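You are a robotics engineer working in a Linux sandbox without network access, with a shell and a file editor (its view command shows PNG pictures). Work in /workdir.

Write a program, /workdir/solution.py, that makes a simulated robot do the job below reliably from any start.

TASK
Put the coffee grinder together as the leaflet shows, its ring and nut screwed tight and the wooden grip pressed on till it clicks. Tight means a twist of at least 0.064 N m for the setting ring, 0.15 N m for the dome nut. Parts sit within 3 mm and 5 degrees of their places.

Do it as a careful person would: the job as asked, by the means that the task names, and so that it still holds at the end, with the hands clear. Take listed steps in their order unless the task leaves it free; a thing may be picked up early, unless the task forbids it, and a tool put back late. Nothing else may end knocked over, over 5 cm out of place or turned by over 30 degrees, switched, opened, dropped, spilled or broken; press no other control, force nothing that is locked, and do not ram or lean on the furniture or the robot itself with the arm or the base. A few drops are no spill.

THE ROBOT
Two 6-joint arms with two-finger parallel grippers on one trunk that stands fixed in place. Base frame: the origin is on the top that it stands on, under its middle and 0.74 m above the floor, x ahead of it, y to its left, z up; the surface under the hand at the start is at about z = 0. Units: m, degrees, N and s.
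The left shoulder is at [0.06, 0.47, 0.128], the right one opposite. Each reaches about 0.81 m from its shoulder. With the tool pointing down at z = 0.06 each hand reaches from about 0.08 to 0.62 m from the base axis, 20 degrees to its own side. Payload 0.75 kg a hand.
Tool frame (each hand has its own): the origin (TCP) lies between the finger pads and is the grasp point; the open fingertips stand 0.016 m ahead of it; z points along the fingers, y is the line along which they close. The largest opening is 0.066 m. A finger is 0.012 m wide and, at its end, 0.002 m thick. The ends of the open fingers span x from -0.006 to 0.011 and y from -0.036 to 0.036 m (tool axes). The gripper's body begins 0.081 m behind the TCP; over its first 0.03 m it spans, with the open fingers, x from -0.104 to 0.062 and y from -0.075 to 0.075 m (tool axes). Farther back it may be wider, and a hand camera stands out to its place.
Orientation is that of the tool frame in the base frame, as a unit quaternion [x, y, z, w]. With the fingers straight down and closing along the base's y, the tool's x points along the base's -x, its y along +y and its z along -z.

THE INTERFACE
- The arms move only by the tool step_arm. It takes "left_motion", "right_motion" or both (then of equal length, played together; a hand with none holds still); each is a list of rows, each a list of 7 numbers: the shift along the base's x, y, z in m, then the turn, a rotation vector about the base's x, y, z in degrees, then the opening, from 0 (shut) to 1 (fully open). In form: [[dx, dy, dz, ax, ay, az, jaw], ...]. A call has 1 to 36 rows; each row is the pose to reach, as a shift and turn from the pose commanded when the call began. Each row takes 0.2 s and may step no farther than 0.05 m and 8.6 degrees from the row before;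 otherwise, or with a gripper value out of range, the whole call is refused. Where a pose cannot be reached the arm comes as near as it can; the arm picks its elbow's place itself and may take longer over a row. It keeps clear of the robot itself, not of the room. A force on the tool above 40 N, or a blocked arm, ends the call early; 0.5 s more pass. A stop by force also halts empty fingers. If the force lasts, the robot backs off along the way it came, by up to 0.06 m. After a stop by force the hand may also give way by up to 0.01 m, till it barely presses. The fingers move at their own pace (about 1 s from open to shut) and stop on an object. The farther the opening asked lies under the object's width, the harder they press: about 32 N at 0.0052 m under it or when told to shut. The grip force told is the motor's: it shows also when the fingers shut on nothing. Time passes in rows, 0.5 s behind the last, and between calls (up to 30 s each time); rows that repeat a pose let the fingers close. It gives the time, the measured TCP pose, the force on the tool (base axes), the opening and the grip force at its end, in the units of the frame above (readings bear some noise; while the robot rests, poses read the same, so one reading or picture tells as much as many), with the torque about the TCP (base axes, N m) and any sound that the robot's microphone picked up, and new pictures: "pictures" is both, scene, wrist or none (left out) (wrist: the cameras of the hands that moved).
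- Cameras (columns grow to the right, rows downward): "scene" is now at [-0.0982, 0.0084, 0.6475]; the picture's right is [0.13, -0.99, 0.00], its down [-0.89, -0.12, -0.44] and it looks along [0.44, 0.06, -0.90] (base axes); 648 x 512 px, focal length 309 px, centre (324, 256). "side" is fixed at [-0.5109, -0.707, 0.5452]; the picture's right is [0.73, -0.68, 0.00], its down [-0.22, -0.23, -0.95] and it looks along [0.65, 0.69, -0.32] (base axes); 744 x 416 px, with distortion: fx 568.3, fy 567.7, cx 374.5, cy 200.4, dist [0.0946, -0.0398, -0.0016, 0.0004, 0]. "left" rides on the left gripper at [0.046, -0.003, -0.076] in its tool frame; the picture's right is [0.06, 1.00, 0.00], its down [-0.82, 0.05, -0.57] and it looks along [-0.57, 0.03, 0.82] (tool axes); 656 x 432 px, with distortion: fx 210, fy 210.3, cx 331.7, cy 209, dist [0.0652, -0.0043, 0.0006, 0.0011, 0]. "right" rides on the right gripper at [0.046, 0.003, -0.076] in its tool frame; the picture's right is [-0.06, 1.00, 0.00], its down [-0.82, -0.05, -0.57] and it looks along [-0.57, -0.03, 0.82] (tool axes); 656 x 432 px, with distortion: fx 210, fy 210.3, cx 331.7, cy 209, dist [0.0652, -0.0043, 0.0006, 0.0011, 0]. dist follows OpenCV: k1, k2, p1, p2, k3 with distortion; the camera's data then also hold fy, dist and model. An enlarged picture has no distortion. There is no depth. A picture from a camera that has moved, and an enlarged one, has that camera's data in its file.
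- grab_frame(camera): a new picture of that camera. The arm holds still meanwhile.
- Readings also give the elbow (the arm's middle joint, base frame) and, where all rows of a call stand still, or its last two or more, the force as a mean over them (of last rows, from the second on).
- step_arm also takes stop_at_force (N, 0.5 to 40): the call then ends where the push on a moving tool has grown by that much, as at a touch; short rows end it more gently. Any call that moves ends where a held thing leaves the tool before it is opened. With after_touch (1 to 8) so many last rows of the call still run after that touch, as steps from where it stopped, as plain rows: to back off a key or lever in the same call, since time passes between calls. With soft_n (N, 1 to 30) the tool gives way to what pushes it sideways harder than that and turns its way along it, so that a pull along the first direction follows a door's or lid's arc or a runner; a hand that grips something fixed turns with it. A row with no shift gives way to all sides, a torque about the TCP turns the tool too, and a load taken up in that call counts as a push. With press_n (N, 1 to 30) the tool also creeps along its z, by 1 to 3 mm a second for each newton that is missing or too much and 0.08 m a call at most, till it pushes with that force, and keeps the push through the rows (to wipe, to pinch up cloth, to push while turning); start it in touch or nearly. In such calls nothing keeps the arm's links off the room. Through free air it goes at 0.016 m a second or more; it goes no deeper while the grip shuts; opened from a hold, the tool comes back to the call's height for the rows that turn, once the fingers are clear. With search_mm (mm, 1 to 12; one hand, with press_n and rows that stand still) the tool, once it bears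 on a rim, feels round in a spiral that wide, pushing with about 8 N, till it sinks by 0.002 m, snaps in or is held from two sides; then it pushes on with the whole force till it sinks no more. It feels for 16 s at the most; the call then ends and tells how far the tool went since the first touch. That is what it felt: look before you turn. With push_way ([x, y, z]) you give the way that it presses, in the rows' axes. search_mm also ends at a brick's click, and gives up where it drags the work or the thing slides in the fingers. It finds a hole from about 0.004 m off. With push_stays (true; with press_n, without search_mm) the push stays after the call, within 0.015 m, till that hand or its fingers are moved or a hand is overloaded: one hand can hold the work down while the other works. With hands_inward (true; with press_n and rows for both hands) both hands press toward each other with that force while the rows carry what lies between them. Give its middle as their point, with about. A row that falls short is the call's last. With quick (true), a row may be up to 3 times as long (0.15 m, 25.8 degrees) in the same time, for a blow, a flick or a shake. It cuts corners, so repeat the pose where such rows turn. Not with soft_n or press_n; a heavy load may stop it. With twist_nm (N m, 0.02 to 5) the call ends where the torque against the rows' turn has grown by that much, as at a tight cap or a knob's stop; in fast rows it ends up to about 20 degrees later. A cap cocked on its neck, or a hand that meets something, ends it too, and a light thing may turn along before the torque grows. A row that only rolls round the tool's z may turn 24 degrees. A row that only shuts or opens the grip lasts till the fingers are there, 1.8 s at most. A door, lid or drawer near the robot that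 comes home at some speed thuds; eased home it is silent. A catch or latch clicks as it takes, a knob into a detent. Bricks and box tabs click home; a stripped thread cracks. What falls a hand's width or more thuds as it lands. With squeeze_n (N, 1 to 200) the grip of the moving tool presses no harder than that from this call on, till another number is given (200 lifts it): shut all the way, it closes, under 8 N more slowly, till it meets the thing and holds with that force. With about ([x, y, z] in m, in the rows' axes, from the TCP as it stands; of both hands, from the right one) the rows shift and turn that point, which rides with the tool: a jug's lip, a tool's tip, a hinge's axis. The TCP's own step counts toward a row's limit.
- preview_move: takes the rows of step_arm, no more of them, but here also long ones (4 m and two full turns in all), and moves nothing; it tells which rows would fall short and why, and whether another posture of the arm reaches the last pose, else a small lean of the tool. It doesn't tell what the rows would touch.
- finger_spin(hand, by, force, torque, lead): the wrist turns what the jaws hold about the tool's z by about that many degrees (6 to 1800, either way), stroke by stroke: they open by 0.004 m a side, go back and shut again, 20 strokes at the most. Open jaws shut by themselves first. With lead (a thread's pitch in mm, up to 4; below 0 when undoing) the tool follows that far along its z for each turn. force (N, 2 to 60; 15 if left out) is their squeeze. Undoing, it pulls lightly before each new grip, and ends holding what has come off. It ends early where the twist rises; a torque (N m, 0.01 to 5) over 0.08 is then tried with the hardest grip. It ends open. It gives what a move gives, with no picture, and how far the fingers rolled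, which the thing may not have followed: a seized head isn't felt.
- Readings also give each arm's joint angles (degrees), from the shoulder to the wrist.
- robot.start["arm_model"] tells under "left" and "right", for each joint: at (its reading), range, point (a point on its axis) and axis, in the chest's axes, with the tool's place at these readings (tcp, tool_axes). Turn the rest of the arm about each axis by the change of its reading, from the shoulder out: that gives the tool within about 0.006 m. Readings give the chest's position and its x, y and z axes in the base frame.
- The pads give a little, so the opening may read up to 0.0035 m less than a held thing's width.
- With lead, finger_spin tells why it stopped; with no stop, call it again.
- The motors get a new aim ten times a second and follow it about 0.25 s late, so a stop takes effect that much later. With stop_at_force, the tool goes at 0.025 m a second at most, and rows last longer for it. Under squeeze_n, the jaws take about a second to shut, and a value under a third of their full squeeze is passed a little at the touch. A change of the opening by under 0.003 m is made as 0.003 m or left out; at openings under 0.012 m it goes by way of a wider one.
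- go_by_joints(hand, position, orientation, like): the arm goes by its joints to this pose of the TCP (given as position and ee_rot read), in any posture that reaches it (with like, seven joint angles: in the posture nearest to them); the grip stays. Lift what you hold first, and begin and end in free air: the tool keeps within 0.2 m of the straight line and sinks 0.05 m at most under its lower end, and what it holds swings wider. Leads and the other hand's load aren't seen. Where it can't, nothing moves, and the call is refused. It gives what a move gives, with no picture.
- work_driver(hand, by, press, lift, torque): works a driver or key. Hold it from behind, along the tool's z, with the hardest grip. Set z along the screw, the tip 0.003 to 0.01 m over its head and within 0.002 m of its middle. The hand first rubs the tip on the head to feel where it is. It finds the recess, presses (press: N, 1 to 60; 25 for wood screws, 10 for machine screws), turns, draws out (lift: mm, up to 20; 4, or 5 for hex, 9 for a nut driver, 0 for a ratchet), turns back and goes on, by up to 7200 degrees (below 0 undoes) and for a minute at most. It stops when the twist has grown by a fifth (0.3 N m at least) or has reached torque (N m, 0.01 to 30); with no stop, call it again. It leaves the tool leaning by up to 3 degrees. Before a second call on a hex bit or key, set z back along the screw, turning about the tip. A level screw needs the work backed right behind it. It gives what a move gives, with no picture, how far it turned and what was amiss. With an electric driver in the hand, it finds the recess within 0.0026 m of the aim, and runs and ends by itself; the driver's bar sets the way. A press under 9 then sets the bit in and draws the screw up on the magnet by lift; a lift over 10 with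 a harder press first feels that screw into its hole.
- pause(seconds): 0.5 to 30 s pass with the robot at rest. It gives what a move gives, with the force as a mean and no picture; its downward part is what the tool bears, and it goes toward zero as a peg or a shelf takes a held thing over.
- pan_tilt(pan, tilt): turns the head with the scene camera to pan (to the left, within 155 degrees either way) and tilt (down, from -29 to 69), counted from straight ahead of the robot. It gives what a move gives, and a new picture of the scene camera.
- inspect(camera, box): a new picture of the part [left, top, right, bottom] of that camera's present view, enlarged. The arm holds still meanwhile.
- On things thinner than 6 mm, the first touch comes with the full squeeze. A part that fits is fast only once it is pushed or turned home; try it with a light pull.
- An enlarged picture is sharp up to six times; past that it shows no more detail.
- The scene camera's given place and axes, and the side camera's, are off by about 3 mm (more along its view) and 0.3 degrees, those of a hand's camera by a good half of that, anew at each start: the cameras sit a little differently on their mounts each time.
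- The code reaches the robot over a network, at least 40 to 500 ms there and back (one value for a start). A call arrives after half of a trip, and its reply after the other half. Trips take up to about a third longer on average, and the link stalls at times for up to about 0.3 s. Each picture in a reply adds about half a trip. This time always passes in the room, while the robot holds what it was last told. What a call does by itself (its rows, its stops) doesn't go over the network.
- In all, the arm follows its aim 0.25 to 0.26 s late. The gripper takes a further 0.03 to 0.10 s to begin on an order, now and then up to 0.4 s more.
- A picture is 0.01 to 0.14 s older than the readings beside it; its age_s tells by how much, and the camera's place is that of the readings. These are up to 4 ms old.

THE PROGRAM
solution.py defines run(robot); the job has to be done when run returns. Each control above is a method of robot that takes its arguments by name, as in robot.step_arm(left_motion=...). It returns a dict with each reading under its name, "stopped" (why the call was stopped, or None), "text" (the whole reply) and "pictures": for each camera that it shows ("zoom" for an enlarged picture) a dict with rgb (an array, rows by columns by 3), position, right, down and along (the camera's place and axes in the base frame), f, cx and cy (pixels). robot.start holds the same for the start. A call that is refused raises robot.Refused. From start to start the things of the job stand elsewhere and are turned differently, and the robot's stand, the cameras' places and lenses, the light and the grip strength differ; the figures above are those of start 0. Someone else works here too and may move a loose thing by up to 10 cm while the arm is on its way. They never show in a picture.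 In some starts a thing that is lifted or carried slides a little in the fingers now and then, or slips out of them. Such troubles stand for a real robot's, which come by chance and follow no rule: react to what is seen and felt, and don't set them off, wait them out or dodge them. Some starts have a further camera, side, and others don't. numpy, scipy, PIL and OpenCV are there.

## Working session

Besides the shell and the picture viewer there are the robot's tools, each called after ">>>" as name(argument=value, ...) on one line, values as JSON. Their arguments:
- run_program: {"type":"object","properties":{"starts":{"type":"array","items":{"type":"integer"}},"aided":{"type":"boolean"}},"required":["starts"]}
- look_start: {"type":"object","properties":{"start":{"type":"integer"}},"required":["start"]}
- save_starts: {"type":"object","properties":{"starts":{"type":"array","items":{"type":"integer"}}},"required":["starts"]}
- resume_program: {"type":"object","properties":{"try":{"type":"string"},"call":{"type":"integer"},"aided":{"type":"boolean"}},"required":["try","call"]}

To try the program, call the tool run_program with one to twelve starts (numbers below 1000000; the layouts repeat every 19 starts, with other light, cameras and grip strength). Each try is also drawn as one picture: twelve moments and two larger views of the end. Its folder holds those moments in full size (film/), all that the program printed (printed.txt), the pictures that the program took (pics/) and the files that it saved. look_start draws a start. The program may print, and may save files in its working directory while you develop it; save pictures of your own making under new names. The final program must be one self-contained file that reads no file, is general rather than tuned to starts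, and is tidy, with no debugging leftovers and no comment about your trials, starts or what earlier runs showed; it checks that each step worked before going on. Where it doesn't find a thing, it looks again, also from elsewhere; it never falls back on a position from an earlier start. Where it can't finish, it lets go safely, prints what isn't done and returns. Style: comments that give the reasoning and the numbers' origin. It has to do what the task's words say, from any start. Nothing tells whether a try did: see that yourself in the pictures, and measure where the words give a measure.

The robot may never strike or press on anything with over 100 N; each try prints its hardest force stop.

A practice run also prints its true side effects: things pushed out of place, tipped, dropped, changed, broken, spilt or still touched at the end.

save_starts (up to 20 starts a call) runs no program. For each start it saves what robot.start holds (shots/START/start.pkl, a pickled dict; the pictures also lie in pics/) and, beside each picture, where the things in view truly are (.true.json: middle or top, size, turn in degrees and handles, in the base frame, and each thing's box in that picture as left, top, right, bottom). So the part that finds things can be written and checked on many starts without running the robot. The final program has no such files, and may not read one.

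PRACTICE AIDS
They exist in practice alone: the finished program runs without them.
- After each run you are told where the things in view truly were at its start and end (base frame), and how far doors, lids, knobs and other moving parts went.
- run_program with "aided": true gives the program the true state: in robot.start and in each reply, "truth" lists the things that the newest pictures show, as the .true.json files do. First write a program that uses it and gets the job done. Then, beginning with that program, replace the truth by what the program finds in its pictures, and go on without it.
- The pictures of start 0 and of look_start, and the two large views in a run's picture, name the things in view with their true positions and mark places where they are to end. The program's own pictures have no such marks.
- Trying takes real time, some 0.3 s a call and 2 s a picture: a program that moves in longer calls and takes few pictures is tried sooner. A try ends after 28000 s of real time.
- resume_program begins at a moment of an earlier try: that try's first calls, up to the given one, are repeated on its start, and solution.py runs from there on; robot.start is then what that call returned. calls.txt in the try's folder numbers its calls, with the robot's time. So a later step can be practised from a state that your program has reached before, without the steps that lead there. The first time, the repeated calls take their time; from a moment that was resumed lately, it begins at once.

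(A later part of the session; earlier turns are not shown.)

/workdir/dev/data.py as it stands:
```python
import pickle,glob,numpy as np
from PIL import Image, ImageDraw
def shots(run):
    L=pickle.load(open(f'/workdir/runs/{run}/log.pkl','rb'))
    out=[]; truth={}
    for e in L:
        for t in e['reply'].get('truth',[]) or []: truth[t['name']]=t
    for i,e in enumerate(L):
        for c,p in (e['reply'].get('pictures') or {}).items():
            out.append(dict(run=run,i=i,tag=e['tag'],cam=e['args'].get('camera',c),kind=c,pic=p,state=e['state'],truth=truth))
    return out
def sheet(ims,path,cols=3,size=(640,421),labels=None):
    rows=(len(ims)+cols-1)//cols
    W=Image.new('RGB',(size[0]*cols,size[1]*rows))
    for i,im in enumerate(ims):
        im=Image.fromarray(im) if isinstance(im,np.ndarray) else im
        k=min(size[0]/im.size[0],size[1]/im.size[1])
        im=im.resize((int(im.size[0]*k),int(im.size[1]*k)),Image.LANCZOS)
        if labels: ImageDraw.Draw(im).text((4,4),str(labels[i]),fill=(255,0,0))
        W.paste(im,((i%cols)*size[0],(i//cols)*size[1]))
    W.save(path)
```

```bash
cd /workdir; cat dev/src/50_arm.py
```

```text
# ---------------------------------------------------------------------------------------------
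# The arms
# ---------------------------------------------------------------------------------------------

# Link lengths (m) and joint ranges from the arm model. The ranges are cut by a few degrees,
# since the aims lead the joints. The robot refuses to swing a shoulder inward beyond 77 degrees.
UPPER_ARM, FOREARM, HAND = np.array([0.06, 0, 0.3]), 0.3, 0.1997
LOWEST, HIGHEST = rad([-100, -45, 20, -170, 8, -162]), rad([76.3, 66, 172, 170, 120, 162])
WIDEST = 0.066
GRIP_POINT = np.array([0.0025, 0, 0.0145])  # in the tool frame, just behind the middle of the fingertips
CAMERA_PLACE = {'left': (0.0465, -0.0028, -0.0761), 'right': (0.0464, 0.0028, -0.0761)}


class Trouble(Exception):
    """A step didn't go as planned."""


def hand_at(point, facing, lean=0.0):
    """The tool's pose with the fingertips at a point, pointing down but leaning the way it faces.
    The hand's camera is at its back and looks that way."""
    axes = rz(facing) @ ry(np.pi - lean)
    return pose(point - axes @ GRIP_POINT, axes)


@functools.cache
def hand_balls(opening):
    """The hand as balls (x, y, z, radius) in the tool frame."""
    balls = []
    for z in (16, 10, 2, -8, -20, -34, -48, -62, -76):
        corners = finger_section(z, opening)
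        for x, y, _ in np.r_[corners, (corners[::2] + corners[1::2]) / 2]:
            balls += [(x, y, z, 0.04 * (16 - z)), (x, -y, z, 0.04 * (16 - z))]
    balls += [(x, y, -96, 20) for x in (-20, 20) for y in range(-63, 64, 21)]  # the rail
    balls += [(x, y, -100, 24) for x in (-85, -60, -35) for y in (-10, 10)] + [(-75, 0, -135, 30)]  # the bracket
    balls += [(46, 0, -84, 23)] + [(0, 0, z, 42) for z in (-130, -165, -200)]  # the camera and the wrist
    return np.array(balls) * MM


class Arm:
    """One arm. Its joints are read with errors of several degrees, which the belief learns; poses here are true ones."""

    def __init__(self, cell, name):
        self.cell, self.name, self.side = cell, name, -1 if name == 'left' else 1
        self.shoulder = np.array([0.06, -0.47 * self.side, 0.128])
        self.command, self.command_known = self.reading(), False
        self.opening, self.load = WIDEST, None
        self.trim, self.trim_doubt = np.zeros((6, 2)), np.tile(np.diag(rad([0.15, 0.1]) ** 2), (6, 1, 1))
        camera = Picture(cell.robot.start['pictures'][name]).pose
        self.mount = pose(CAMERA_PLACE[name], (inv(self.reading()) @ camera)[:3, :3])
        self.picture_offsets = [gap(camera @ inv(self.mount), self.reading())]
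        cell.belief.put(name + ' joints', np.zeros(6), np.diag(rad([0.5, 0.5, 0.5, 2.5, 3, 2.5]) ** 2))
        cell.belief.put(name + ' base', np.eye(4), spread([9, 9, 4], 0.05))
        cell.belief.put(name + ' camera', self.mount, spread(1.7, 0.2))

    def __repr__(self):
        return self.name + ' hand'

    # Kinematics

    def links(self, q):
        """The elbow's place and the tool's pose."""
        heading = rz(self.side * q[0])
        elbow = self.shoulder + heading @ ry(q[1]) @ UPPER_ARM
        forearm = heading @ ry(q[1] + q[2])
        axes = forearm @ rz(self.side * q[3]) @ ry(q[4]) @ rz(self.side * q[5])
        return elbow, pose(elbow + FOREARM * forearm[:, 2] + HAND * axes[:, 2], axes)

    def solve(self, frame):
        """The joint angles for a pose, with the elbow up. Out of reach the arm is stretched."""
        wrist = frame[:3, 3] - HAND * frame[:3, 2] - self.shoulder
        upper, crook = norm(UPPER_ARM), np.arctan2(UPPER_ARM[0], UPPER_ARM[2])
        bend = np.arccos(np.clip((wrist @ wrist - upper ** 2 - FOREARM ** 2) / (2 * upper * FOREARM), -1, 1))
        rise = np.arctan2(norm(wrist[:2]), wrist[2]) - np.arctan2(FOREARM * np.sin(bend), upper + FOREARM * np.cos(bend))
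        rest = (rz(bearing(wrist)) @ ry(rise + bend)).T @ frame[:3, :3]
        return np.array([self.side * bearing(wrist), rise - crook, bend + crook, self.side * bearing(rest[:2, 2]),
                         np.arccos(np.clip(rest[2, 2], -1, 1)), self.side * np.arctan2(rest[2, 1], -rest[2, 0])])

    def reading(self):
        now = self.cell.readings
        return pose(now[self.name + '_position'], Rotation.from_quat(now[self.name + '_ee_rot']).as_matrix())

    def joints(self):
        return self.solve(self.reading())

    def width(self):
        return self.cell.readings[self.name + '_grip_width']

    def tool(self, q=None, values=None):
        values = self.cell.belief.values if values is None else values
        q = self.joints() if q is None else q
        return values[self.name + ' base'] @ self.links(q + values[self.name + ' joints'])[1]

    def joints_for(self, frame):
        values = self.cell.belief.values
        return self.solve(inv(values[self.name + ' base']) @ frame) - values[self.name + ' joints']

    def reaches(self, frame):
        q = self.joints_for(frame)
        return bool(np.all((q > LOWEST) & (q < HIGHEST)))

    def balls(self, q, opening, load=None):
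        """The forearm, the hand and what it holds (a part and its pose in the hand) as balls in the room."""
        balls = hand_balls(round(opening, 3))
        if load:
            balls = np.r_[balls, np.column_stack([apply(load[1], load[0].hull), np.zeros(len(load[0].hull))])]
        tool, elbow = self.tool(q), self.links(q)[0]
        forearm = np.linspace(apply(tool, (0, 0, -HAND)), elbow, 7)[1:]
        return np.r_[np.column_stack([apply(tool, balls[:, :3]), balls[:, 3]]), np.column_stack([forearm, np.full(6, 0.032)])]

    def carried(self):
        return (self.load, self.cell.belief.values[self.load]) if self.load else None

    # Motion

    def lag(self, q, ways):
        """How far each joint comes to rest from its aim after moving up (1), down (-1) or not at all.
        Sag and friction grow with the weight on the shoulder and the elbow; the trim is learned on the way."""
        out = 0.06 * np.cos(q[1]) + 0.3 * np.sin(q[1]) + 0.3 * np.sin(q[1] + q[2])
        fore = 0.3 * np.sin(q[1] + q[2])
        sag = rad([0, 0.33 + 1.95 * out, 1.3 * fore, 0, 0, 0])
        friction = rad([0.18, 0.17 + 1.95 * out, 0.12 + 1.1 * fore, 0.17, 0.28, 0.25])
        return sag + self.trim[:, 0] - ways * (friction + self.trim[:, 1])

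    def send(self, frames, **options):
        """Commands the poses in turn. Tells whether the arm went through them all."""
        dense = [self.command]
        for frame in frames:
            start, step = dense[-1], gap(dense[-1], frame)
            count = int(max(norm(step[:3]) / 0.048, norm(step[3:]) / rad(8.4))) + 1
            dense += [nudged(start, step * (k + 1) / count) for k in range(count)]
        for first in range(1, len(dense), 21):  # less than half a turn in one call
            chunk = dense[first:first + 21]
            steps = [gap(self.command, frame) for frame in chunk]
            rows = [[*step[:3].tolist(), *deg(step[3:]).tolist(), float(self.opening / WIDEST)] for step in steps]
            reply = self.cell.call('step_arm', **{self.name + '_motion': rows}, **options)
            self.command = chunk[-1]
            if reply['stopped'] or 'out of reach' in reply['text']:
                self.command, self.command_known = self.reading(), False
                return False
            if 'press_n' in options:
                self.command, self.command_known = self.reading(), False
        return True

    def follow(self, path, free=True, **options):
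        """Takes the joints along a path, each aim leading its joint by the lag. At the end the aims
        go to where the joints carry no friction, or they would creep on."""
        start = at = self.joints()
        ways, aims = np.zeros(6), []
        for q in path:
            moves = np.abs(q - at) > rad(0.05)
            ways, at = np.where(moves, np.sign(q - at), ways), np.where(moves, q, at)
            aims.append(at - self.lag(at, ways))
        aims += [aims[-1]] * 2 + [at - self.lag(at, 0)]
        done = self.send([self.links(q)[1] for q in aims], **options)
        self.trim_doubt += np.diag(rad([0.02, 0.015]) ** 2) * (1 + 30 * np.abs(at - start)[1:3].sum())
        if done and free:
            # A Kalman step for each joint that was to move; every move also ends 0.12 degrees off at random.
            slope = np.column_stack([np.abs(ways), -ways])
            shared = np.einsum('jab,jb->ja', self.trim_doubt, slope)
            gain = shared / (np.sum(shared * slope, axis=1, keepdims=True) + rad(0.12) ** 2)
            self.trim += gain * np.clip(self.joints() - at, -rad(0.8), rad(0.8))[:, None]
            self.trim_doubt -= gain[:, :, None] * shared[:, None]
        return done

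    def line(self, frame, speed=0.1, **options):
        """Goes straight to a pose."""
        start = self.tool()
        step = gap(start, frame)
        count = int(max(norm(step[:3]) / (0.2 * speed), norm(step[3:]) / rad(6))) + 1
        path = [self.joints_for(nudged(start, step * (k + 1) / count)) for k in range(count)]
        if np.any(np.abs(np.diff([self.joints()] + path, axis=0)) > rad(40)) or np.any((path < LOWEST - rad(5)) | (path > HIGHEST + rad([0.7, 3, 3, 3, 3, 3]))):
            raise Trouble(f'the {self} cannot go straight there')
        return self.follow(path, **options)

    def miss(self, frame, point=GRIP_POINT):
        """How far a point of the tool is from where it would be at the given pose."""
        return apply(self.tool(), point) - apply(frame, point)

    def settle(self, frame, within, point=GRIP_POINT, height=1.5 * MM, tries=6):
        """Every move ends about half a millimetre off at random, so it is repeated till it is good."""
        for _ in range(tries):
            miss = self.miss(frame, point)
            if norm(miss[:2]) < within and abs(miss[2]) < height and norm(gap(self.tool(), frame)[3:]) < rad(0.8):
                return True
            if not self.line(frame):
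                raise Trouble(f'the {self} met something')
        return False

    def grip(self, opening, **options):
        self.opening = float(np.clip(opening, 0, WIDEST))
        self.send([self.command] * 2, **options)
        self.trim_doubt[1:3, 0, 0] += rad(0.15) ** 2  # the load may change

    def resume(self):
        """After a stop the commanded pose isn't known well; a move by joints sets it anew."""
        if not self.command_known:
            q = self.joints()
            frame = self.links(q - self.lag(q, 0))[1]
            like = deg(np.insert(q, 2, 0)).tolist()
            try:
                self.cell.call('go_by_joints', hand=self.name, position=frame[:3, 3].tolist(),
                               orientation=Rotation.from_matrix(frame[:3, :3]).as_quat().tolist(), like=like)
                self.command, self.command_known = frame, True
            except self.cell.robot.Refused:
                pass

    # Finding a way

    def room(self, path, opening=None, load=None, without=()):
        """The least distance to anything at each of the joint angles."""
        opening = self.width() if opening is None else opening
        return self.cell.distance(np.array([self.balls(q, opening, load or self.carried()) for q in path]), self, without)

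    def raised(self, q, height):
        """The joint angles with the tool lifted to a height, drawn in as far as that takes."""
        frame = self.tool(q)
        frame[2, 3] = max(frame[2, 3], height)
        inward = np.r_[unit((self.shoulder - frame[:3, 3])[:2]), 0]
        for back in np.arange(0, 0.3, 0.03):
            if self.reaches(shifted(frame, inward * back)):
                return self.joints_for(shifted(frame, inward * back))
        return q

    def between(self, corners):
        """Joint angles along the corners, in steps that fit a row."""
        path = []
        for a, b in zip(corners, corners[1:]):
            marks = [self.links(q)[1] for q in np.linspace(a, b, 7)]
            steps = np.array([gap(*pair) for pair in zip(marks, marks[1:])])
            count = int(6 * max(norm(steps[:, :3], axis=1).max() / 0.042, norm(steps[:, 3:], axis=1).max() / rad(8))) + 1
            path += list(np.linspace(a, b, count + 1)[1:]) if np.abs(a - b).max() > 1e-6 else []
        return path or [corners[-1]]

    def way_to(self, goal):
        """The lowest way over everything. Near its ends it may be as tight as they are."""
        start = self.joints()
        ends = self.room([start, goal])
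        places = [self.tool(q)[:3, 3] for q in (start, goal)]
        best = (-np.inf, None)
        for height, inward in itertools.product((0, 0.1, 0.14, 0.18, 0.22, 0.26, 0.3, 0.34, 0.38), (False, True)):
            corners = [start, self.raised(start, height), self.raised(goal, height), goal]
            if inward:
                corners.insert(2, np.r_[corners[2][0], corners[1][1:]] if corners[1][1] < corners[2][1] else np.r_[corners[1][0], corners[2][1:]])
            path = self.between(corners)
            checks = np.array([q for pair in zip([start] + path, path) for q in np.linspace(*pair, 3)[1:]])
            passed = np.array([self.tool(q)[:3, 3] for q in checks])
            needed = np.min([end - 3 * MM + 0.08 * norm(passed - place, axis=1) for end, place in zip(ends, places)], axis=0)
            spare = np.min(self.room(checks) - np.minimum(needed, 0.025))
            if spare >= 0:
                return path
            best = max(best, (spare, path), key=lambda item: item[0])
        if best[0] < -0.012:
            raise Trouble(f'the {self} finds no free way')
        return best[1]

    def travel(self, frame, opening=None):
        """Goes to a pose through free air."""
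        if not self.reaches(frame):
            raise Trouble(f'the {self} does not reach there')
        self.resume()
        path = self.way_to(self.joints_for(frame))
        if opening is not None:
            self.opening = min(opening, WIDEST)
        before = path[-2] if len(path) > 1 else self.joints()
        if not self.follow(path[:-1] + [before + (path[-1] - before) * share for share in (0.6, 0.9, 1)]):
            raise Trouble(f'the {self} was stopped on its way')

    def park(self):
        """Swings the hand out to its own side, where it hides nothing from the head."""
        heading = -self.side * rad(50)
        frame = hand_at(self.shoulder + rz(heading) @ (0.27, 0, 0.15), heading)
        if norm(self.miss(frame)) > 0.05:
            self.travel(frame)
```

```bash
cd /workdir; cat dev/src/60_cell.py dev/src/70_hands.py
```

```text
# ---------------------------------------------------------------------------------------------
# The table, and looking at it
# ---------------------------------------------------------------------------------------------

# The robot's own bulk: the head's mast, which leans back, and the foot of each arm.
ROBOT_BLOCKS = np.array([post(54, 0, 35), post(40, 35, 80), post(26, 80, 200, x=-15), post(28, 200, 330, x=-35), post(28, 330, 500, x=-58)]
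                        + [b for y in (470, -470) for b in (post(100, 0, 20, 60, y), post(68, 20, 165, 60, y), block(-140, 0, y - 55, y + 55, 0, 75))])


def block_distance(points, blocks):
    """From points to the nearest of the blocks; negative inside."""
    beyond = np.abs(points[..., None, :] - blocks[:, :3]) - blocks[:, 3:6]
    flat = beyond[..., :2] + blocks[:, 6:]
    flat = norm(np.maximum(flat, 0), axis=-1) + np.minimum(flat.max(axis=-1), 0) - blocks[:, 6]
    return (np.hypot(np.maximum(flat, 0), np.maximum(beyond[..., 2], 0)) + np.minimum(np.maximum(flat, beyond[..., 2]), 0)).min(axis=-1)


class Cell:
    """The robot with what it knows of its table."""

    def __init__(self, robot):
        self.robot, self.readings, self.belief = robot, robot.start, Belief()
        self.belief.put('scene camera', np.eye(4), spread([2, 2, 4], 0.3))
        self.lenses = {name: {key: value for key, value in data.items() if key != 'rgb'} | {'size': np.array(data['rgb'].shape[1::-1])}
                       for name, data in robot.start['pictures'].items()}
        self.head = Picture(robot.start['pictures']['scene']).pose
        self.left, self.right = self.arms = Arm(self, 'left'), Arm(self, 'right')
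        self.carriers = {}  # for each part that has been found: the arm or part that its pose is counted from, or None
        self.clutter = np.zeros((0, 7))
        self.fresh = True

    def call(self, name, **arguments):
        reply = getattr(self.robot, name)(**arguments)
        self.fresh = 'left_position' in reply
        if self.fresh:
            self.readings = reply
        return reply

    # Where things are

    def frame_of(self, thing, values=None, joints=None):
        """The pose of a part, of an arm's tool or, for None, of the room."""
        values = self.belief.values if values is None else values
        if thing is None:
            return np.eye(4)
        if thing in self.arms:
            return thing.tool((joints or {}).get(thing), values)
        return self.frame_of(self.carriers[thing], values, joints) @ values[thing]

    def note(self, part, frame, doubt):
        self.carriers[part] = None
        self.belief.put(part, frame, doubt)

    def hand_over(self, part, carrier, doubt):
        """From now on the part rides with the carrier. The doubt, in the room's axes, is what the change adds."""
        joints = {arm: arm.joints() for arm in self.arms}
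        self.belief.derive(part, lambda values: inv(self.frame_of(carrier, values, joints)) @ self.frame_of(part, values, joints))
        self.carriers[part] = carrier
        both = np.kron(np.eye(2), self.frame_of(carrier)[:3, :3])
        self.belief.loosen(part, both.T @ doubt @ both)
        for arm in self.arms:
            arm.load = next((held for held, by in self.carriers.items() if by is arm), None)

    def presume(self, part, frame, shift, turn):
        """Takes in that the part is near a pose on its carrier, within so many mm and degrees."""
        self.belief.learn(lambda values: values[part], frame, np.linalg.inv(spread(shift, turn)))

    def distance(self, balls, arm, without=()):
        """For each set of balls the least distance to the table, the things on it and the robot."""
        points, radii = balls[..., :3], balls[..., 3]
        least = np.minimum(points[..., 2], block_distance(points, np.r_[ROBOT_BLOCKS, self.clutter]))
        low, high = points.min(axis=(0, 1)) - 0.08, points.max(axis=(0, 1)) + 0.08
        for part, carrier in self.carriers.items():
            frame = self.frame_of(part)
            middle = apply(frame, part.shape.middle)
            if carrier is not arm and part not in without and norm(middle - np.clip(middle, low, high)) < part.shape.reach:
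                least = np.minimum(least, block_distance(apply(inv(frame), points), part.blocks))
        for other in self.arms:
            if other is not arm and other not in without:
                theirs = other.balls(other.joints(), other.width())
                theirs = theirs[np.all((theirs[:, :3] > low) & (theirs[:, :3] < high), axis=1)][::-1][:120]
                if len(theirs):
                    least = np.minimum(least, (norm(points[..., None, :] - theirs[:, :3], axis=-1) - theirs[:, 3]).min(axis=-1))
        return (least - radii).min(axis=-1)

    # Looking

    def eye(self, arm, picture=None):
        """A camera's true pose as a function of the belief's values: the head's, or that on an arm."""
        if arm is None:
            given = picture.pose if picture else self.head
            return lambda values: given @ values['scene camera']
        q = self.joints_at(arm, picture)[arm]
        return lambda values: arm.tool(q, values) @ values[arm.name + ' camera']

    def joints_at(self, arm, picture):
        """Both arms' joints when a picture was taken. A hand's camera tells its arm's pose more finely than the readings do."""
        joints = {each: each.joints() for each in self.arms}
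        if arm and picture:
            joints[arm] = arm.solve(nudged(picture.pose @ inv(arm.mount), np.median(arm.picture_offsets, axis=0)))
        return joints

    def picture(self, arm, points=None, margin=0.0):
        """A picture, enlarged to the given points of the room if there are any. None if they are out of view."""
        name = arm.name if arm else 'scene'
        fresh = self.fresh
        if points is None:
            data = self.call('grab_frame', camera=name)['pictures'][name]
        else:
            lens, seen = self.lenses[name], apply(inv(self.eye(arm)(self.belief.values)), points)
            if seen[:, 2].min() < 0.01:
                return None
            flat = seen[:, :2] / seen[:, 2:]
            flat = flat * (1 + lens.get('dist', [0])[0] * np.sum(flat ** 2, axis=1, keepdims=True))
            pixels = flat * lens['f'] + (lens['cx'], lens['cy'])
            spare = margin * lens['f'] / seen[:, 2].mean() + 2
            low, high = np.maximum(pixels.min(axis=0) - spare, 0), np.minimum(pixels.max(axis=0) + spare, lens['size'])
            if np.any(high - low < 6):
                return None
            half = lens['size'] / 2 * max(1 / 6, np.max((high - low) / lens['size']))
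            middle = np.clip((low + high) / 2, half, lens['size'] - half)
            data = self.call('inspect', camera=name, box=np.round(np.r_[middle - half, middle + half]).astype(int).tolist())['pictures']['zoom']
        picture = Picture(data)
        if arm and fresh:
            arm.picture_offsets.append(gap(picture.pose @ inv(arm.mount), arm.reading()))
        return picture

    def in_front(self, part, eye, joints):
        """What may hide the part, with its pose in the camera's frame."""
        back, others = inv(eye), []
        things = [(other.shape, self.frame_of(other, None, joints)) for other in self.carriers if other not in (part, LEAFLET)]
        things += [(fingers(round(arm.width(), 4)), arm.tool(joints[arm])) for arm in self.arms]
        middle = apply(back @ self.frame_of(part, None, joints), part.shape.middle)
        for shape, frame in things:
            theirs = apply(back @ frame, shape.middle)
            along = np.clip(theirs @ unit(middle), 0, norm(middle) + part.shape.reach)
            if norm(theirs - along * unit(middle)) < shape.reach + part.shape.reach * along / norm(middle):
                others.append((shape, back @ frame))
        return others

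    def fit(self, arm, picture, part, least=0.45, learn=True):
        """Fits a part in a picture, as far from its expected pose as the doubt allows. Gives the share of
        its outline that was found, and learns from the fit if that is at least as given."""
        eye, joints = self.eye(arm, picture), self.joints_at(arm, picture)

        def view(values):
            return inv(eye(values)) @ self.frame_of(part, values, joints)

        expected, doubt = self.belief.expect(view)
        slop = spread(0.03, 0.03) if self.carriers[part] is arm else spread(0.2, 0.1)
        doubt = doubt + slop
        others = self.in_front(part, eye(self.belief.values), joints)
        ray, axis = unit(expected[:3, 3]), expected[:3, 2]
        depth = np.sqrt(ray @ doubt[:3, :3] @ ray)
        aside = np.sqrt(max(np.trace(doubt[:3, :3]) - depth ** 2, 0) / 2)
        turn = np.sqrt(axis @ doubt[3:, 3:] @ axis)
        tilt = np.sqrt(max(np.trace(doubt[3:, 3:]) - turn ** 2, 0) / 2)
        slack = np.clip(3 * (aside + max(tilt, turn * bool(part.repeats)) * part.shape.reach), 0.7 * MM, 1.2 * MM + 0.05 * part.shape.reach)
        starts = [expected]
        if aside > 0.4 * MM:
            depths = steps_within(2.5 * depth, 0.05 * norm(expected[:3, 3]))
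            turns = steps_within(min(2.5 * turn, np.pi / part.repeats), min(rad(12), 3 * MM / norm(part.shape.size[:2] / 2))) if part.repeats else [0]
            guesses = [shifted(expected @ pose(axes=rz(angle)), ray * further) for further in depths for angle in turns]
            starts += [frame for _, frame in search(picture, part.shape, guesses, 3.5 * aside + MM, others)]
        fits = []
        for start in starts:
            frame, score, told = refine([picture], part.shape, start, expected, doubt, others, slack)
            step = gap(expected, frame)
            surprise = step @ np.linalg.solve(doubt, step)
            fits.append((score - max(surprise - 12, 0) / 100, frame, told, np.linalg.solve(doubt, step), surprise))
        score, frame, told, pull, surprise = max(fits, key=lambda item: item[0])
        self.last_fit = (arm, picture, part, frame, expected, others, score, surprise, aside)
        if learn and score >= least:
            self.belief.learn(view, frame, told, pull, slop)
        return score

    def look(self, arm, part, *more, least=0.45):
        """Takes an enlarged picture of a part and fits it there. Tells whether it was seen."""
        frame, doubt = self.belief.expect(lambda values: inv(self.eye(arm)(values)) @ self.frame_of(part, values))
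        points = np.concatenate([apply(self.frame_of(each), each.hull) for each in (part, *more)])
        picture = self.picture(arm, points, 3 * np.sqrt(np.linalg.eigvalsh(doubt[:3, :3])[-1]) + 3 * MM)
        if picture is None:
            return False
        seen = self.fit(arm, picture, part, least) >= least
        for each in more:
            self.fit(arm, picture, each)
        return seen

    def learn_mount(self, arm):
        """The fingers show where a hand's camera sits."""
        shape = fingers(arm.width(), 45)
        picture = self.picture(arm, apply(arm.tool(), shape.corners[shape.corners[:, 2] > 0]), 0.012)

        def view(values):
            return inv(values[arm.name + ' camera'])

        expected, doubt = self.belief.expect(view)
        starts = [expected] + [frame for _, frame in search(picture, shape, [expected], 6 * MM)]
        frame, score, told = max((refine([picture], shape, start, expected, doubt, slack=3 * MM) for start in starts), key=lambda fit: fit[1])
        self.last_fit = (arm, picture, Part('fingers', [slab(0, 1, 0, 1, 0, 1)], []), frame, expected, (), score, 0, 0)
        self.last_fit[2].shape = shape
        if score > 0.5:
            self.belief.learn(view, frame, told, np.linalg.solve(doubt, gap(expected, frame)), spread(0.2, 0.05))


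def steps_within(limit, step):
    count = int(limit / step + 0.5)
    return np.arange(-count, count + 1) * step
# ---------------------------------------------------------------------------------------------
# Taking and leaving
# ---------------------------------------------------------------------------------------------

SPARE = 0.016  # the fingers open this much wider than the part


def backed(frame, distance):
    return shifted(frame, -distance * frame[:3, 2])


def strain(arm, frame):
    """How awkward a pose is: near the end of the reach or of a joint's range."""
    q = arm.joints_for(frame)
    return np.sum(np.maximum(1 - np.minimum(q - LOWEST, HIGHEST - q) / rad([10, 10, 25, 10, 12, 40]), 0) ** 2) + 0.1 * abs(q[5])


def grasps(cell, arm, part, frame=None, leans=(0,), hold=None, opening=None):
    """The ways to take a part that leave room for the hand, as (cost, the tool's pose on the part), best first."""
    frame = cell.frame_of(part) if frame is None else frame
    hold = part.hold if hold is None else hold
    opening = min(part.width + SPARE, WIDEST) if opening is None else opening
    found = []
    for facing, lean in itertools.product(np.arange(0, 360, 15) if part.facings is None else part.facings, leans):
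        grasp = hand_at(hold, rad(facing), rad(lean))
        # It is tried a little higher, so that what the part stands on doesn't count as being in the way.
        poses = [shifted(frame @ grasp, UP * up) for up in (0.004, 0.015, 0.03, 0.05)]
        if all(arm.reaches(each) for each in poses):
            room = arm.room([arm.joints_for(each) for each in poses], opening, without=(part, *cell.arms)).min()
            if room > 2 * MM:
                found.append((strain(arm, poses[0]) + abs(lean) / 30 + max(5 - room / MM, 0) / 2, grasp))
    return sorted(found, key=lambda item: item[0])


def take(cell, arm, part, grasp, opening=None, lift=0.03, **options):
    """Takes a part and sees how it lies in the hand."""
    opening = min(part.width + SPARE, WIDEST) if opening is None else opening

    def aim(up):
        return shifted(cell.frame_of(part) @ grasp, UP * up)

    above = max(apply(inv(grasp), part.hull)[:, 2].min() * -1 + GRIP_POINT[2], 0.01)
    arm.travel(aim(above + 0.04), opening)
    if not cell.look(arm, part):
        raise Trouble(f'the {part} is not where it was')
    arm.line(aim(above + 0.008))
    arm.settle(aim(above + 0.008), 2 * MM, height=4 * MM)
    arm.line(aim(2 * MM), speed=0.05)
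    arm.settle(aim(0), 1.5 * MM, height=1.2 * MM)
    arm.grip(0, **options)
    if abs(arm.width() - part.width) > 5 * MM:
        raise Trouble(f'the fingers missed the {part}')
    cell.hand_over(part, arm, spread([1, 1, 0.7], [2, 2, 4]))
    arm.line(shifted(arm.tool(), UP * lift), speed=0.05)
    cell.look(arm, part)


def leave(cell, arm, carrier=None, rise=0.04, by=SPARE):
    part = arm.load
    cell.hand_over(part, carrier, spread([0.7, 0.7, 1], 1.5))
    arm.grip(arm.width() + by)
    arm.line(shifted(arm.tool(), UP * rise), speed=0.05)
```

```bash
cd /workdir; cat dev/x2.py dev/hooks.py dev/build.py dev/sh.py dev/lg.sh
```

```text
SEATS = {DRAWER: (BODY, (0, -18.4, 12)), BURR: (BODY, (0, 0, 75)), SHAFT: (BODY, (0, 0, 55.2)), SPRING: (SHAFT, (0, 0, 42)), HOPPER: (BODY, (0, 0, 88.8)),
         RING: (HOPPER, (0, 0, 52)), WASHER: (RING, (0, 0, 13)), SPACER: (WASHER, (0, 0, 4)), CRANK: (SHAFT, (0, 0, 117)), NUT: (CRANK, (0, 0, 8)), GRIP: (CRANK, (85, 0, 8))}
def seat(cell, part, yaw=0):
    base, at = SEATS[part]
    return pose(apply(cell.frame_of(base), np.array(at) * MM), rz(yaw_of(cell.frame_of(base if part is CRANK else BODY)) + yaw))
def yaws(part):
    return np.arange(part.repeats or 24) * 2 * np.pi / (part.repeats or 24)
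def choose(cell, part, top, leans=(0,)):
    best = []
    for arm in cell.arms:
        for cost, g in grasps(cell, arm, part, leans=leans):
            for yaw in yaws(part):
                ps = [shifted(seat(cell, part, yaw) @ g, UP * u) for u in (0, top)]
                if all(arm.reaches(p) for p in ps): best.append((cost + strain(arm, ps[1]), arm, g, yaw))
    if not best: raise Trouble('no way for ' + part.name)
    return min(best, key=lambda b: b[0])[1:]
def height(cell, part): return cell.frame_of(part)[2, 3] - seat(cell, part)[2, 3]
def off(cell, part):
    f = cell.frame_of(part); log(f'   {part.name} off', (f[:3, 3] - seat(cell, part)[:3, 3]) * 1000, 'lean', round(deg(lean_of(f)), 1))
def sink(cell, arm, part, aim, stride=0.006, floor=-0.006):
    h = height(cell, part); tries = 0
    while h > floor:
        arm.line(aim(h - stride), speed=0.03, free=False); off(cell, part)
        if h - height(cell, part) < 0.3 * stride:
            arm.line(aim(h - stride - 0.003), speed=0.03, free=False); off(cell, part)
        moved, h = h - height(cell, part), height(cell, part)
        if moved < 0.4 * stride:
            if h < 0.002 or tries == 2: break
            tries += 1; log('hung', h); snap(cell, 'hung', None, part, 0.02); snap(cell, 'hung', arm, part, 0.02)
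            arm.send([arm.command] * 3, press_n=6, search_mm=3, push_way=[0, 0, -1])
            off(cell, part); h = height(cell, part)
    return h
def views(cell, arm, part, name):
    snap(cell, name + '_s', None, part, 0.025); snap(cell, name + '_w', arm, part, 0.025); tell(cell, part)
def mount(cell, part, clear, targets, leans=(0,), **opt):
    log('=====', part.name)
    arm, g, yaw = choose(cell, part, clear + 0.02 + 0.03 * (part is HOPPER), leans)
    for a in cell.arms:
        if a is not arm: a.park()
    take(cell, arm, part, g, lift=0.035, **opt); views(cell, arm, part, 'held')
    def aim(up): return shifted(seat(cell, part, yaw) @ inv(cell.belief.values[part]), UP * up)
    side = -aim(0)[:3, 0] * (0.02 if part not in (BURR, SHAFT, HOPPER) else 0)
    arm.travel(shifted(aim(clear + 0.018 + 0.03 * (part is HOPPER)), side))
    cell.belief.loosen(part, spread([1, 0.3, 1.5], [1, 2.5, 2.5])); cell.look(arm, part); tell(cell, part)
    for t in targets: cell.look(arm, t)
    arm.line(aim(clear + 0.004)); arm.settle(aim(clear + 0.004), 0.7 * MM, point=cell.belief.values[part][:3, 3], tries=4)
    views(cell, arm, part, 'over'); off(cell, part)
    h = sink(cell, arm, part, aim)
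    views(cell, arm, part, 'down')
    return arm, aim
def done(cell, arm, part, rise):
    leave(cell, arm, SEATS[part][0], rise=rise, by=0.01)
    cell.presume(part, pose(np.array(SEATS[part][1]) * MM, rz(yaw_of(cell.belief.values[part]))), [0.7, 0.7, 1.5], [1.5, 1.5, 10] if part is SHAFT else [0.5, 0.5, 10])
    cell.look(arm, part); views(cell, arm, part, 'left'); checkpoint(cell, part.name.split()[-1])
def drawer(cell):
    L = cell.left; log('===== drawer'); best = []
    for cost, g in grasps(cell, L, DRAWER, leans=(0, 20, -20)):
        if g[1, 2] < -0.01: continue
        ps = [seat(cell, DRAWER) @ pose((0, -d, u)) @ g for d, u in ((0.095, 0.05), (0.095, 0), (0.045, 0))]
        if all(L.reaches(p) for p in ps): best.append((cost + strain(L, ps[1]) - 3 * g[1, 2], g))
    g = min(best, key=lambda b: b[0])[1]; log(g)
    take(cell, L, DRAWER, g); views(cell, L, DRAWER, 'held')
    def aim(out, up=0.0003): return seat(cell, DRAWER) @ pose((0, -out, up)) @ inv(cell.belief.values[DRAWER])
    L.travel(aim(0.105, 0.03)); cell.belief.loosen(DRAWER, spread([1, 0.3, 1.5], [1, 2.5, 1])); cell.look(L, DRAWER); cell.look(L, BODY); tell(cell, DRAWER)
    L.line(aim(0.100, 0.002)); cell.look(L, BODY); views(cell, L, BODY, 'front')
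    L.line(aim(0.091)); L.settle(aim(0.091), 0.8 * MM, point=apply(cell.belief.values[DRAWER], (0, 0.056, 0)), height=0.7 * MM); off(cell, DRAWER)
    for out in (0.08, 0.07, 0.055, 0.046 if g[1, 2] > 0.1 else 0.054):
        L.line(aim(out), speed=0.03, free=False); off(cell, DRAWER)
    views(cell, L, DRAWER, 'in')
    cell.hand_over(DRAWER, BODY, spread(1, 2)); L.grip(0.062); L.line(backed(L.tool(), 0.045)); cell.look(L, DRAWER); views(cell, L, DRAWER, 'left')
    opts = []
    for facing, lean in ((90, 20), (-90, -20), (90, 0), (-90, 0)):
        k = hand_at(np.array([0, -0.056 - 0.006, 0.021]), rad(facing), rad(lean))
        if all(L.reaches(seat(cell, DRAWER) @ pose((0, -d, u)) @ k) for d, u in ((0.06, 0.05), (0.06, 0), (0, 0))): opts.append(k)
    k = opts[0]
    out = -(inv(seat(cell, DRAWER)) @ cell.frame_of(DRAWER))[1, 3]; log('out', out)
    L.travel(seat(cell, DRAWER) @ pose((0, -out - 0.012, 0.04)) @ k, 0.004)
    L.line(seat(cell, DRAWER) @ pose((0, -out - 0.012, 0)) @ k)
    for d in (0.03, 0.015, 0.005, 0, -0.004, -0.008):
        L.line(seat(cell, DRAWER) @ pose((0, -d, 0)) @ k, speed=0.04, free=False); log('push', d, (inv(seat(cell, DRAWER)) @ L.tool() @ inv(k))[:3, 3] * 1000)
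    L.line(seat(cell, DRAWER) @ pose((0, -0.015, 0)) @ k); L.line(seat(cell, DRAWER) @ pose((0, -0.02, 0.03)) @ k)
    cell.belief.put(DRAWER, pose(np.array(SEATS[DRAWER][1]) * MM), spread(1.5, 1)); L.grip(0.066)
    cell.look(L, BODY); cell.look(L, DRAWER); views(cell, L, BODY, 'shut'); tell(cell, DRAWER); checkpoint(cell, 'drawer')
def spin(cell, arm, part, aim, torque, lead):
    for k in range(3):
        r = cell.call('finger_spin', hand=arm.name, by=720 * DEV['way'], torque=torque, lead=lead); log(r['text'][-600:].replace('\n', ' | ')); arm.command, arm.command_known = arm.reading(), False
        arm.opening = arm.width(); off(cell, part); views(cell, arm, part, 'spun')
        break
@guarded
def run(robot):
    cell = aided_start(robot); L = cell.left; DEV['way'] = 1
    cell.look(None, BODY)
    B = cell.frame_of(BODY); far = norm(B[:2, 3] - cell.right.shoulder[:2]) > 0.55
    for arm in cell.arms[:1 if far else 2]:
        hd = bearing(B[:3, 3] - arm.shoulder)
        for facing, lean in ((0, 25), (90, 0), (-90, 0)):
            f = backed(hand_at(apply(B, (0, 0, 0.11)), hd + rad(facing), rad(lean)), 0.04)
            if arm.reaches(f): arm.travel(f); cell.look(arm, BODY)
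        arm.park()
    calib(cell); checkpoint(cell, 'cal')
    if far: drawer(cell)
    arm, aim = mount(cell, BURR, 0.014, [BODY], (0, 15, 30, -15, -30)); done(cell, arm, BURR, 0.04)
    arm, aim = mount(cell, SHAFT, 0.044, [BODY, BURR], (0, 15, 30, 45)); done(cell, arm, SHAFT, 0.05)
    arm, aim = mount(cell, SPRING, 0.092, [BODY, SHAFT], (0, 10)); done(cell, arm, SPRING, 0.1)
    arm, aim = mount(cell, HOPPER, 0.072, [BODY, SHAFT]); done(cell, arm, HOPPER, 0.08)
# ---- development hooks ----
import pickle, time, os, base64, zlib, traceback
np.set_printoptions(precision=2, suppress=True, linewidth=200)
DEV = dict(n=0, log=[], truth={}, calls=0, cell=None, t0=time.time())
def log(*a):
    c = DEV['cell']
    DEV['log'].append(f"[{DEV['calls']}|{c.readings['t'] if c else 0:.0f}] " + ' '.join(str(x) for x in a))
    with open('log.txt', 'a') as f: f.write(DEV['log'][-1] + '\n')
_call = Cell.call
def call(self, name, **k):
    DEV['cell'] = self
    r = _call(self, name, **k); DEV['calls'] += 1
    for t in r.get('truth') or []: DEV['truth'][t['name']] = dict(t, at=DEV['calls'])
    extra = [l for l in r['text'].split('\n') if not l.startswith(('t:', 'left_', 'right_', 'chest', 'head pan', 'left joints allow', 'right joints allow', 'truth')) and 'times; it has' not in l and l.strip()]
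    if name in ('grab_frame', 'pan_tilt'): extra = []
    if extra or r.get('stopped'): log('  >>', name, r.get('stopped'), ' | '.join(extra)[:400])
    return r
Cell.call = call
def overlay(self, tag=''):
    arm, pic, part, frame, expected, others, score, surprise, aside = self.last_fit
    im = pic.rgb.copy()
    for fr, col in ((expected, (255, 255, 0)), (frame, (255, 0, 255))):
        o = Outline(pic, part.shape, fr, others, step=5 if col[1] else 3, most=3000)
        if len(o.points):
            for u, v in np.round(o.project(fr)[1]).astype(int): im[v, u] = col
    DEV['n'] += 1; name = f"f{DEV['calls']:04d}_{DEV['n'] % 10}_{arm.name[0] if arm else 's'}_{part.name.split()[-1]}.jpg"
    cv2.imwrite(name, im[..., ::-1], [1, 92])
    with open('fits.pkl', 'ab') as f: pickle.dump(dict(name=name, part=part.name, jpg=cv2.imencode('.jpg', pic.rgb, [1, 96])[1].tobytes(), f=pic.f, centre=pic.centre, frame=frame, score=score, held=bool(arm) and self.carriers.get(part) is arm, width=arm.width() if arm else 0,
        others=[(next((p.name for p in PARTS + [BOARD] if p.shape is sh), 'fingers'), fr) for sh, fr in others]), f)
    g = gap(expected, frame)
    log(f"  fit {arm.name if arm else 'scene'} {part.name} {score:.2f} chi {surprise:.0f} sd {aside * 1000:.1f} d {(g[:3] * 1000).round(1)} {deg(g[3:]).round(1)} {name}")
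_fit = Cell.fit
def fit(self, *a, **k):
    s = _fit(self, *a, **k); overlay(self); return s
Cell.fit = fit
_lm = Cell.learn_mount
def learn_mount(self, arm): _lm(self, arm); overlay(self)
Cell.learn_mount = learn_mount
def true_frame(part):
    t = DEV['truth'][part.name]; T = pose(t['centre'], rz(rad(t['yaw'])))
    T[:3, 3] -= T[:3, :3] @ (part.shape.middle * [1, 1, 0]); T[2, 3] = t['foot_top_z'][0]
    return T
def tell(cell, *parts):
    for p in parts:
        f = cell.frame_of(p); t = DEV['truth'].get(p.name)
        s = f"{p.name}: believed {(f[:3, 3] * 1000).round(1)} yaw {deg(yaw_of(f)):.1f} lean {deg(lean_of(f)):.1f}"
        if t: s += f" | true({t['at']}) {(true_frame(p)[:3, 3] * 1000).round(1)} yaw {t['yaw']} tilt {t['tilt']} top {t['foot_top_z'][1]}"
        log(s)
def snap(cell, name, arm=None, part=None, margin=0.01):
    pic = cell.picture(arm) if part is None else cell.picture(arm, apply(cell.frame_of(part), part.hull), margin)
    if pic is not None: cv2.imwrite(f"s{DEV['calls']:04d}_{name}.jpg", pic.rgb[..., ::-1], [1, 92])
THINGS = lambda: {p.name: p for p in PARTS + [BOARD, LEAFLET]}
class Pk(pickle.Pickler):
    def persistent_id(self, o):
        if isinstance(o, Part) and o.name in THINGS(): return o.name
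        if o is DEV['cell'].robot: return 'robot'
        if isinstance(o, type) and o.__name__ in globals() and globals()[o.__name__] is o and o.__module__ == Cell.__module__: return 'class ' + o.__name__
def checkpoint(cell, name, extra=None):
    keep = cell.readings; cell.readings = {k: v for k, v in keep.items() if k not in ('pictures', 'arm_model')}; cell.last_fit = None
    with open(f'ck_{name}.pkl', 'wb') as f: Pk(f).dump((cell, DEV['calls'], DEV['truth'], extra))
    cell.readings = keep; log('checkpoint', name)
def restore(robot, blob):
    import io
    class Un(pickle.Unpickler):
        def persistent_load(self, i): return robot if i == 'robot' else globals()[i[6:]] if i.startswith('class ') else THINGS()[i]
    cell, DEV['calls'], DEV['truth'], extra = Un(io.BytesIO(zlib.decompress(base64.b64decode(blob)))).load()
    DEV['cell'] = cell
    return cell, extra
def aided_start(robot):
    cell = Cell(robot); DEV['cell'] = cell
    for t in robot.start['truth']: DEV['truth'][t['name']] = dict(t, at=0)
    for arm in cell.arms:
        cell.learn_mount(arm); arm.park()
    cell.head = Picture(cell.call('pan_tilt', pan=14, tilt=58)['pictures']['scene']).pose
    for p in PARTS + [BOARD, LEAFLET]:
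        if p.name in DEV['truth']: cell.note(p, true_frame(p), spread([0.5, 0.5, 0.3], [0.1, 0.1, 0.5]))
    return cell
def calib(cell):
    for a in cell.arms:
        v = cell.belief.values; sd = np.sqrt(np.diag(cell.belief.expect(lambda x: a.tool(None, x))[1]))
        log(a.name, 'dq', deg(v[a.name + ' joints']), 'base', v[a.name + ' base'][:3, 3] * 1000, 'cam', gap(a.mount, v[a.name + ' camera'])[:3] * 1000, 'sd', sd[:3] * 1000, deg(sd[3:]), 'trim', deg(a.trim).ravel())
_follow = Arm.follow
def follow(self, path, *a, **k):
    r = _follow(self, path, *a, **k); g = gap(self.links(path[-1])[1], self.reading())
    log(f"  move {self.name[0]} n={len(path)} at {(apply(self.tool(), GRIP_POINT) * 1000).round(1)} miss {(g[:3] * 1000).round(1)} {deg(g[3:]).round(1)} F {self.cell.readings[self.name + '_contact_force']} w {self.width() * 1000:.1f}")
    return r
Arm.follow = follow
def guarded(main):
    def run(robot):
        try: main(robot)
        except Exception: log(traceback.format_exc()[-900:]); print(DEV['log'][-1])
        print('calls', DEV['calls'], 'real', round(time.time() - DEV['t0']))
    return run
import sys,glob,base64,zlib
# build.py [experiment.py] [checkpoint.pkl]   |  build.py final
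src='\n\n'.join(open(f).read().strip('\n')+'\n' for f in sorted(glob.glob('/workdir/dev/src/*.py')))
if sys.argv[1]!='final':
    src+='\n\n'+open('/workdir/dev/hooks.py').read()
    if len(sys.argv)>2: src+='\nBLOB = %r\n'%base64.b64encode(zlib.compress(open(sys.argv[2],'rb').read()))
    else: src+='\nBLOB = None\n'
    src+='\n'+open(sys.argv[1]).read()
compile(src,'solution.py','exec'); open('/workdir/solution.py','w').write(src); print(src.count('\n'),'lines')
import sys,glob
from PIL import Image
from data import sheet
# sh.py run pattern...  -> pics/a.png
run=glob.glob('/workdir/runs/'+sys.argv[1]+'*')[0]; F=[]
for p in sys.argv[2:]: F+=sorted(glob.glob(run+'/'+p+'*.jpg'),key=lambda f:f.split('/')[-1][1:])
cols=3 if len(F)<=6 else 4; size=(600,410) if cols==3 else (460,310)
sheet([Image.open(f) for f in F],'/workdir/pics/a.png',min(cols,len(F)),size,[f.split('/')[-1] for f in F])
#!/bin/bash
# lg.sh run_start from [to]  : log without the moves
sed -n "/$2/,/${3:-NEVERMATCH}/p" /workdir/runs/$1/log.txt | grep -v ' move [lr] ' | sed 's/ f0[0-9_a-z]*\.jpg//; s/  */ /g' | cut -c1-${W:-170}
```

```bash
cd /workdir; ls pics | head -80; ls runs/016_start35 | head -30; tail -5 runs/016_start35/calls.txt; W=200 ./dev/lg.sh 016_start35 '===== copper'; cat dev/x3.py | head -30
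```

```text
a.png
b.png
c.png
lay.png
calls.txt
ck_burr.pkl
ck_cal.pkl
ck_hopper.pkl
ck_shaft.pkl
ck_spring.pkl
f0001_1_l_fingers.jpg
f0005_2_r_fingers.jpg
f0010_3_s_body.jpg
f0013_4_l_body.jpg
f0015_5_l_body.jpg
f0018_6_l_body.jpg
f0023_7_r_body.jpg
f0025_8_r_body.jpg
f0028_9_r_body.jpg
f0032_0_l_burr.jpg
f0041_1_l_burr.jpg
f0046_2_l_burr.jpg
f0047_3_l_body.jpg
f0062_4_l_burr.jpg
f0069_5_r_shaft.jpg
f0077_6_r_shaft.jpg
f0081_7_r_shaft.jpg
f0082_8_r_body.jpg
f0083_9_r_burr.jpg
f0105_0_r_shaft.jpg
f0109_1_r_spring.jpg
f0116_2_r_spring.jpg
f0120_3_r_spring.jpg
f0121_4_r_body.jpg
201 323.7 s step_arm
202 326.6 s step_arm
203 326.7 s inspect
204 326.9 s inspect
205 327.1 s inspect
[149|219] ===== copper hopper
[154|234] fit left copper hopper 0.71 chi 3 sd 0.8 d [ 0.4 0.3 -0.8] [-0. 0. 0.1]
[162|245] fit left copper hopper 0.64 chi 1 sd 1.0 d [-1. 0.1 -0.4] [-0.2 0.3 -0. ]
[164|245] copper hopper: believed [399.3 85.6 29.9] yaw 58.1 lean 0.7 | true(164) [400. 86. 29.] yaw 58.0 tilt 1 top 0.09
[167|253] fit left copper hopper 0.54 chi 6 sd 0.8 d [ 0. -1.8 2.8] [ 0. -1.5 2.2]
[167|253] copper hopper: believed [200.3 -12. 207.3] yaw -56.7 lean 0.2 | true(167) [200. -11. 204.] yaw -57.0 tilt 0 top 0.264
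[168|253] fit left grinder body 0.94 chi 8 sd 0.6 d [-0.2 0.1 -0.1] [-0.4 -0.1 0. ]
[169|253] fit left burr shaft 0.28 chi 0 sd 0.4 d [0. 0.1 0.1] [-0. 0.2 -0.3]
[173|256] copper hopper: believed [200.2 -11.3 164.1] yaw -54.1 lean 0.2 | true(173) [200. -11. 160.] yaw -55.0 tilt 0 top 0.221
[173|256] copper hopper off [-0.21 0.58 75.48] lean 0.2
[174|258] copper hopper off [-0.2 0.81 70.26] lean 0.3
[175|260] copper hopper off [ 0.39 -1.1 64.86] lean 0.3
[176|261] copper hopper off [ 0.18 -0.92 57.81] lean 0.2
[177|263] copper hopper off [-0.01 -0.52 51.79] lean 0.2
[178|265] copper hopper off [ 0.2 -1.24 46.2 ] lean 0.2
[179|266] copper hopper off [-0.05 0.35 38.74] lean 0.2
[180|268] copper hopper off [-0.21 -1.47 33. ] lean 0.3
[181|269] copper hopper off [ 0.13 -1.15 26.42] lean 0.2
[182|271] copper hopper off [ 0.09 -1.33 21.6 ] lean 0.3
[183|273] copper hopper off [ 0.3 -2.5 18.57] lean 0.6
[184|274] copper hopper off [-1.25 -0.34 14.04] lean 0.2
[185|276] copper hopper off [-0.73 -1.66 12.4 ] lean 0.4
[186|277] copper hopper off [-0.74 0.65 5.47] lean 0.2
[187|279] copper hopper off [-0.14 -0.33 3.83] lean 0.2
[188|280] copper hopper off [ 0.09 -0.57 3.82] lean 0.2
[188|280] hung 0.0038183738590152477
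[191|298] >> step_arm None the left tool went since the first touch: [0.0009, -0.0005, -0.0005]
[191|298] copper hopper off [ 1.05 -2.84 3.25] lean 1.6
[192|300] copper hopper off [ 1.32 -3.64 4.3 ] lean 1.1
[193|301] copper hopper off [ 1.82 -4.51 4.34] lean 1.6
[193|301] hung 0.00433935914414342
[196|319] >> step_arm None the left tool went since the first touch: [-0.001, 0.0039, -0.0023]
[196|319] copper hopper off [ 1.12 -2.36 2.09] lean 3.5
[197|321] copper hopper off [0.13 0.33 2.75] lean 0.1
[198|322] copper hopper off [ 0.92 -0.31 2.28] lean 0.5
[200|322] copper hopper: believed [201.4 -12.2 90.9] yaw -53.2 lean 0.5 | true(200) [201. -11. 89.] yaw -55.0 tilt 0 top 0.149
[203|327] fit left copper hopper 0.79 chi 2 sd 0.6 d [-0.4 0.1 -0.2] [ 0. -0.2 1.1]
[205|327] copper hopper: believed [201.1 -11.8 90.3] yaw -54.3 lean 0.5 | true(205) [201. -11. 89.] yaw -55.0 tilt 0 top 0.149
[205|327] checkpoint hopper
@guarded
def run(robot):
    cell = Cell(robot); DEV['cell'] = cell
    for arm in cell.arms:
        s = -arm.side
        for hd in (74, 76, 77, 78, 79, 82, 86, 90, 95, 100, 110, 130):
            x = hand_at(arm.shoulder * [1, 1, 0] + rz(-s * rad(hd)) @ (0.27, 0, 0.1), -s * rad(hd)); g = gap(arm.command, x)
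            t = robot.preview_move(**{arm.name + '_motion': [[*g[:3].tolist(), *deg(g[3:]).tolist(), 1.0]]})['text']
            log(arm.name, hd, deg(arm.solve(x)).round(1), t[-200:])
    L = cell.left
    for hd in (86, 100):
        x = hand_at(L.shoulder * [1, 1, 0] + rz(-rad(hd)) @ (0.27, 0, 0.15), -rad(hd))
        try: log(robot.go_by_joints(hand='left', position=x[:3, 3].tolist(), orientation=Rotation.from_matrix(x[:3, :3]).as_quat().tolist())['text'][:600])
        except robot.Refused as e: log('refused', e)
```

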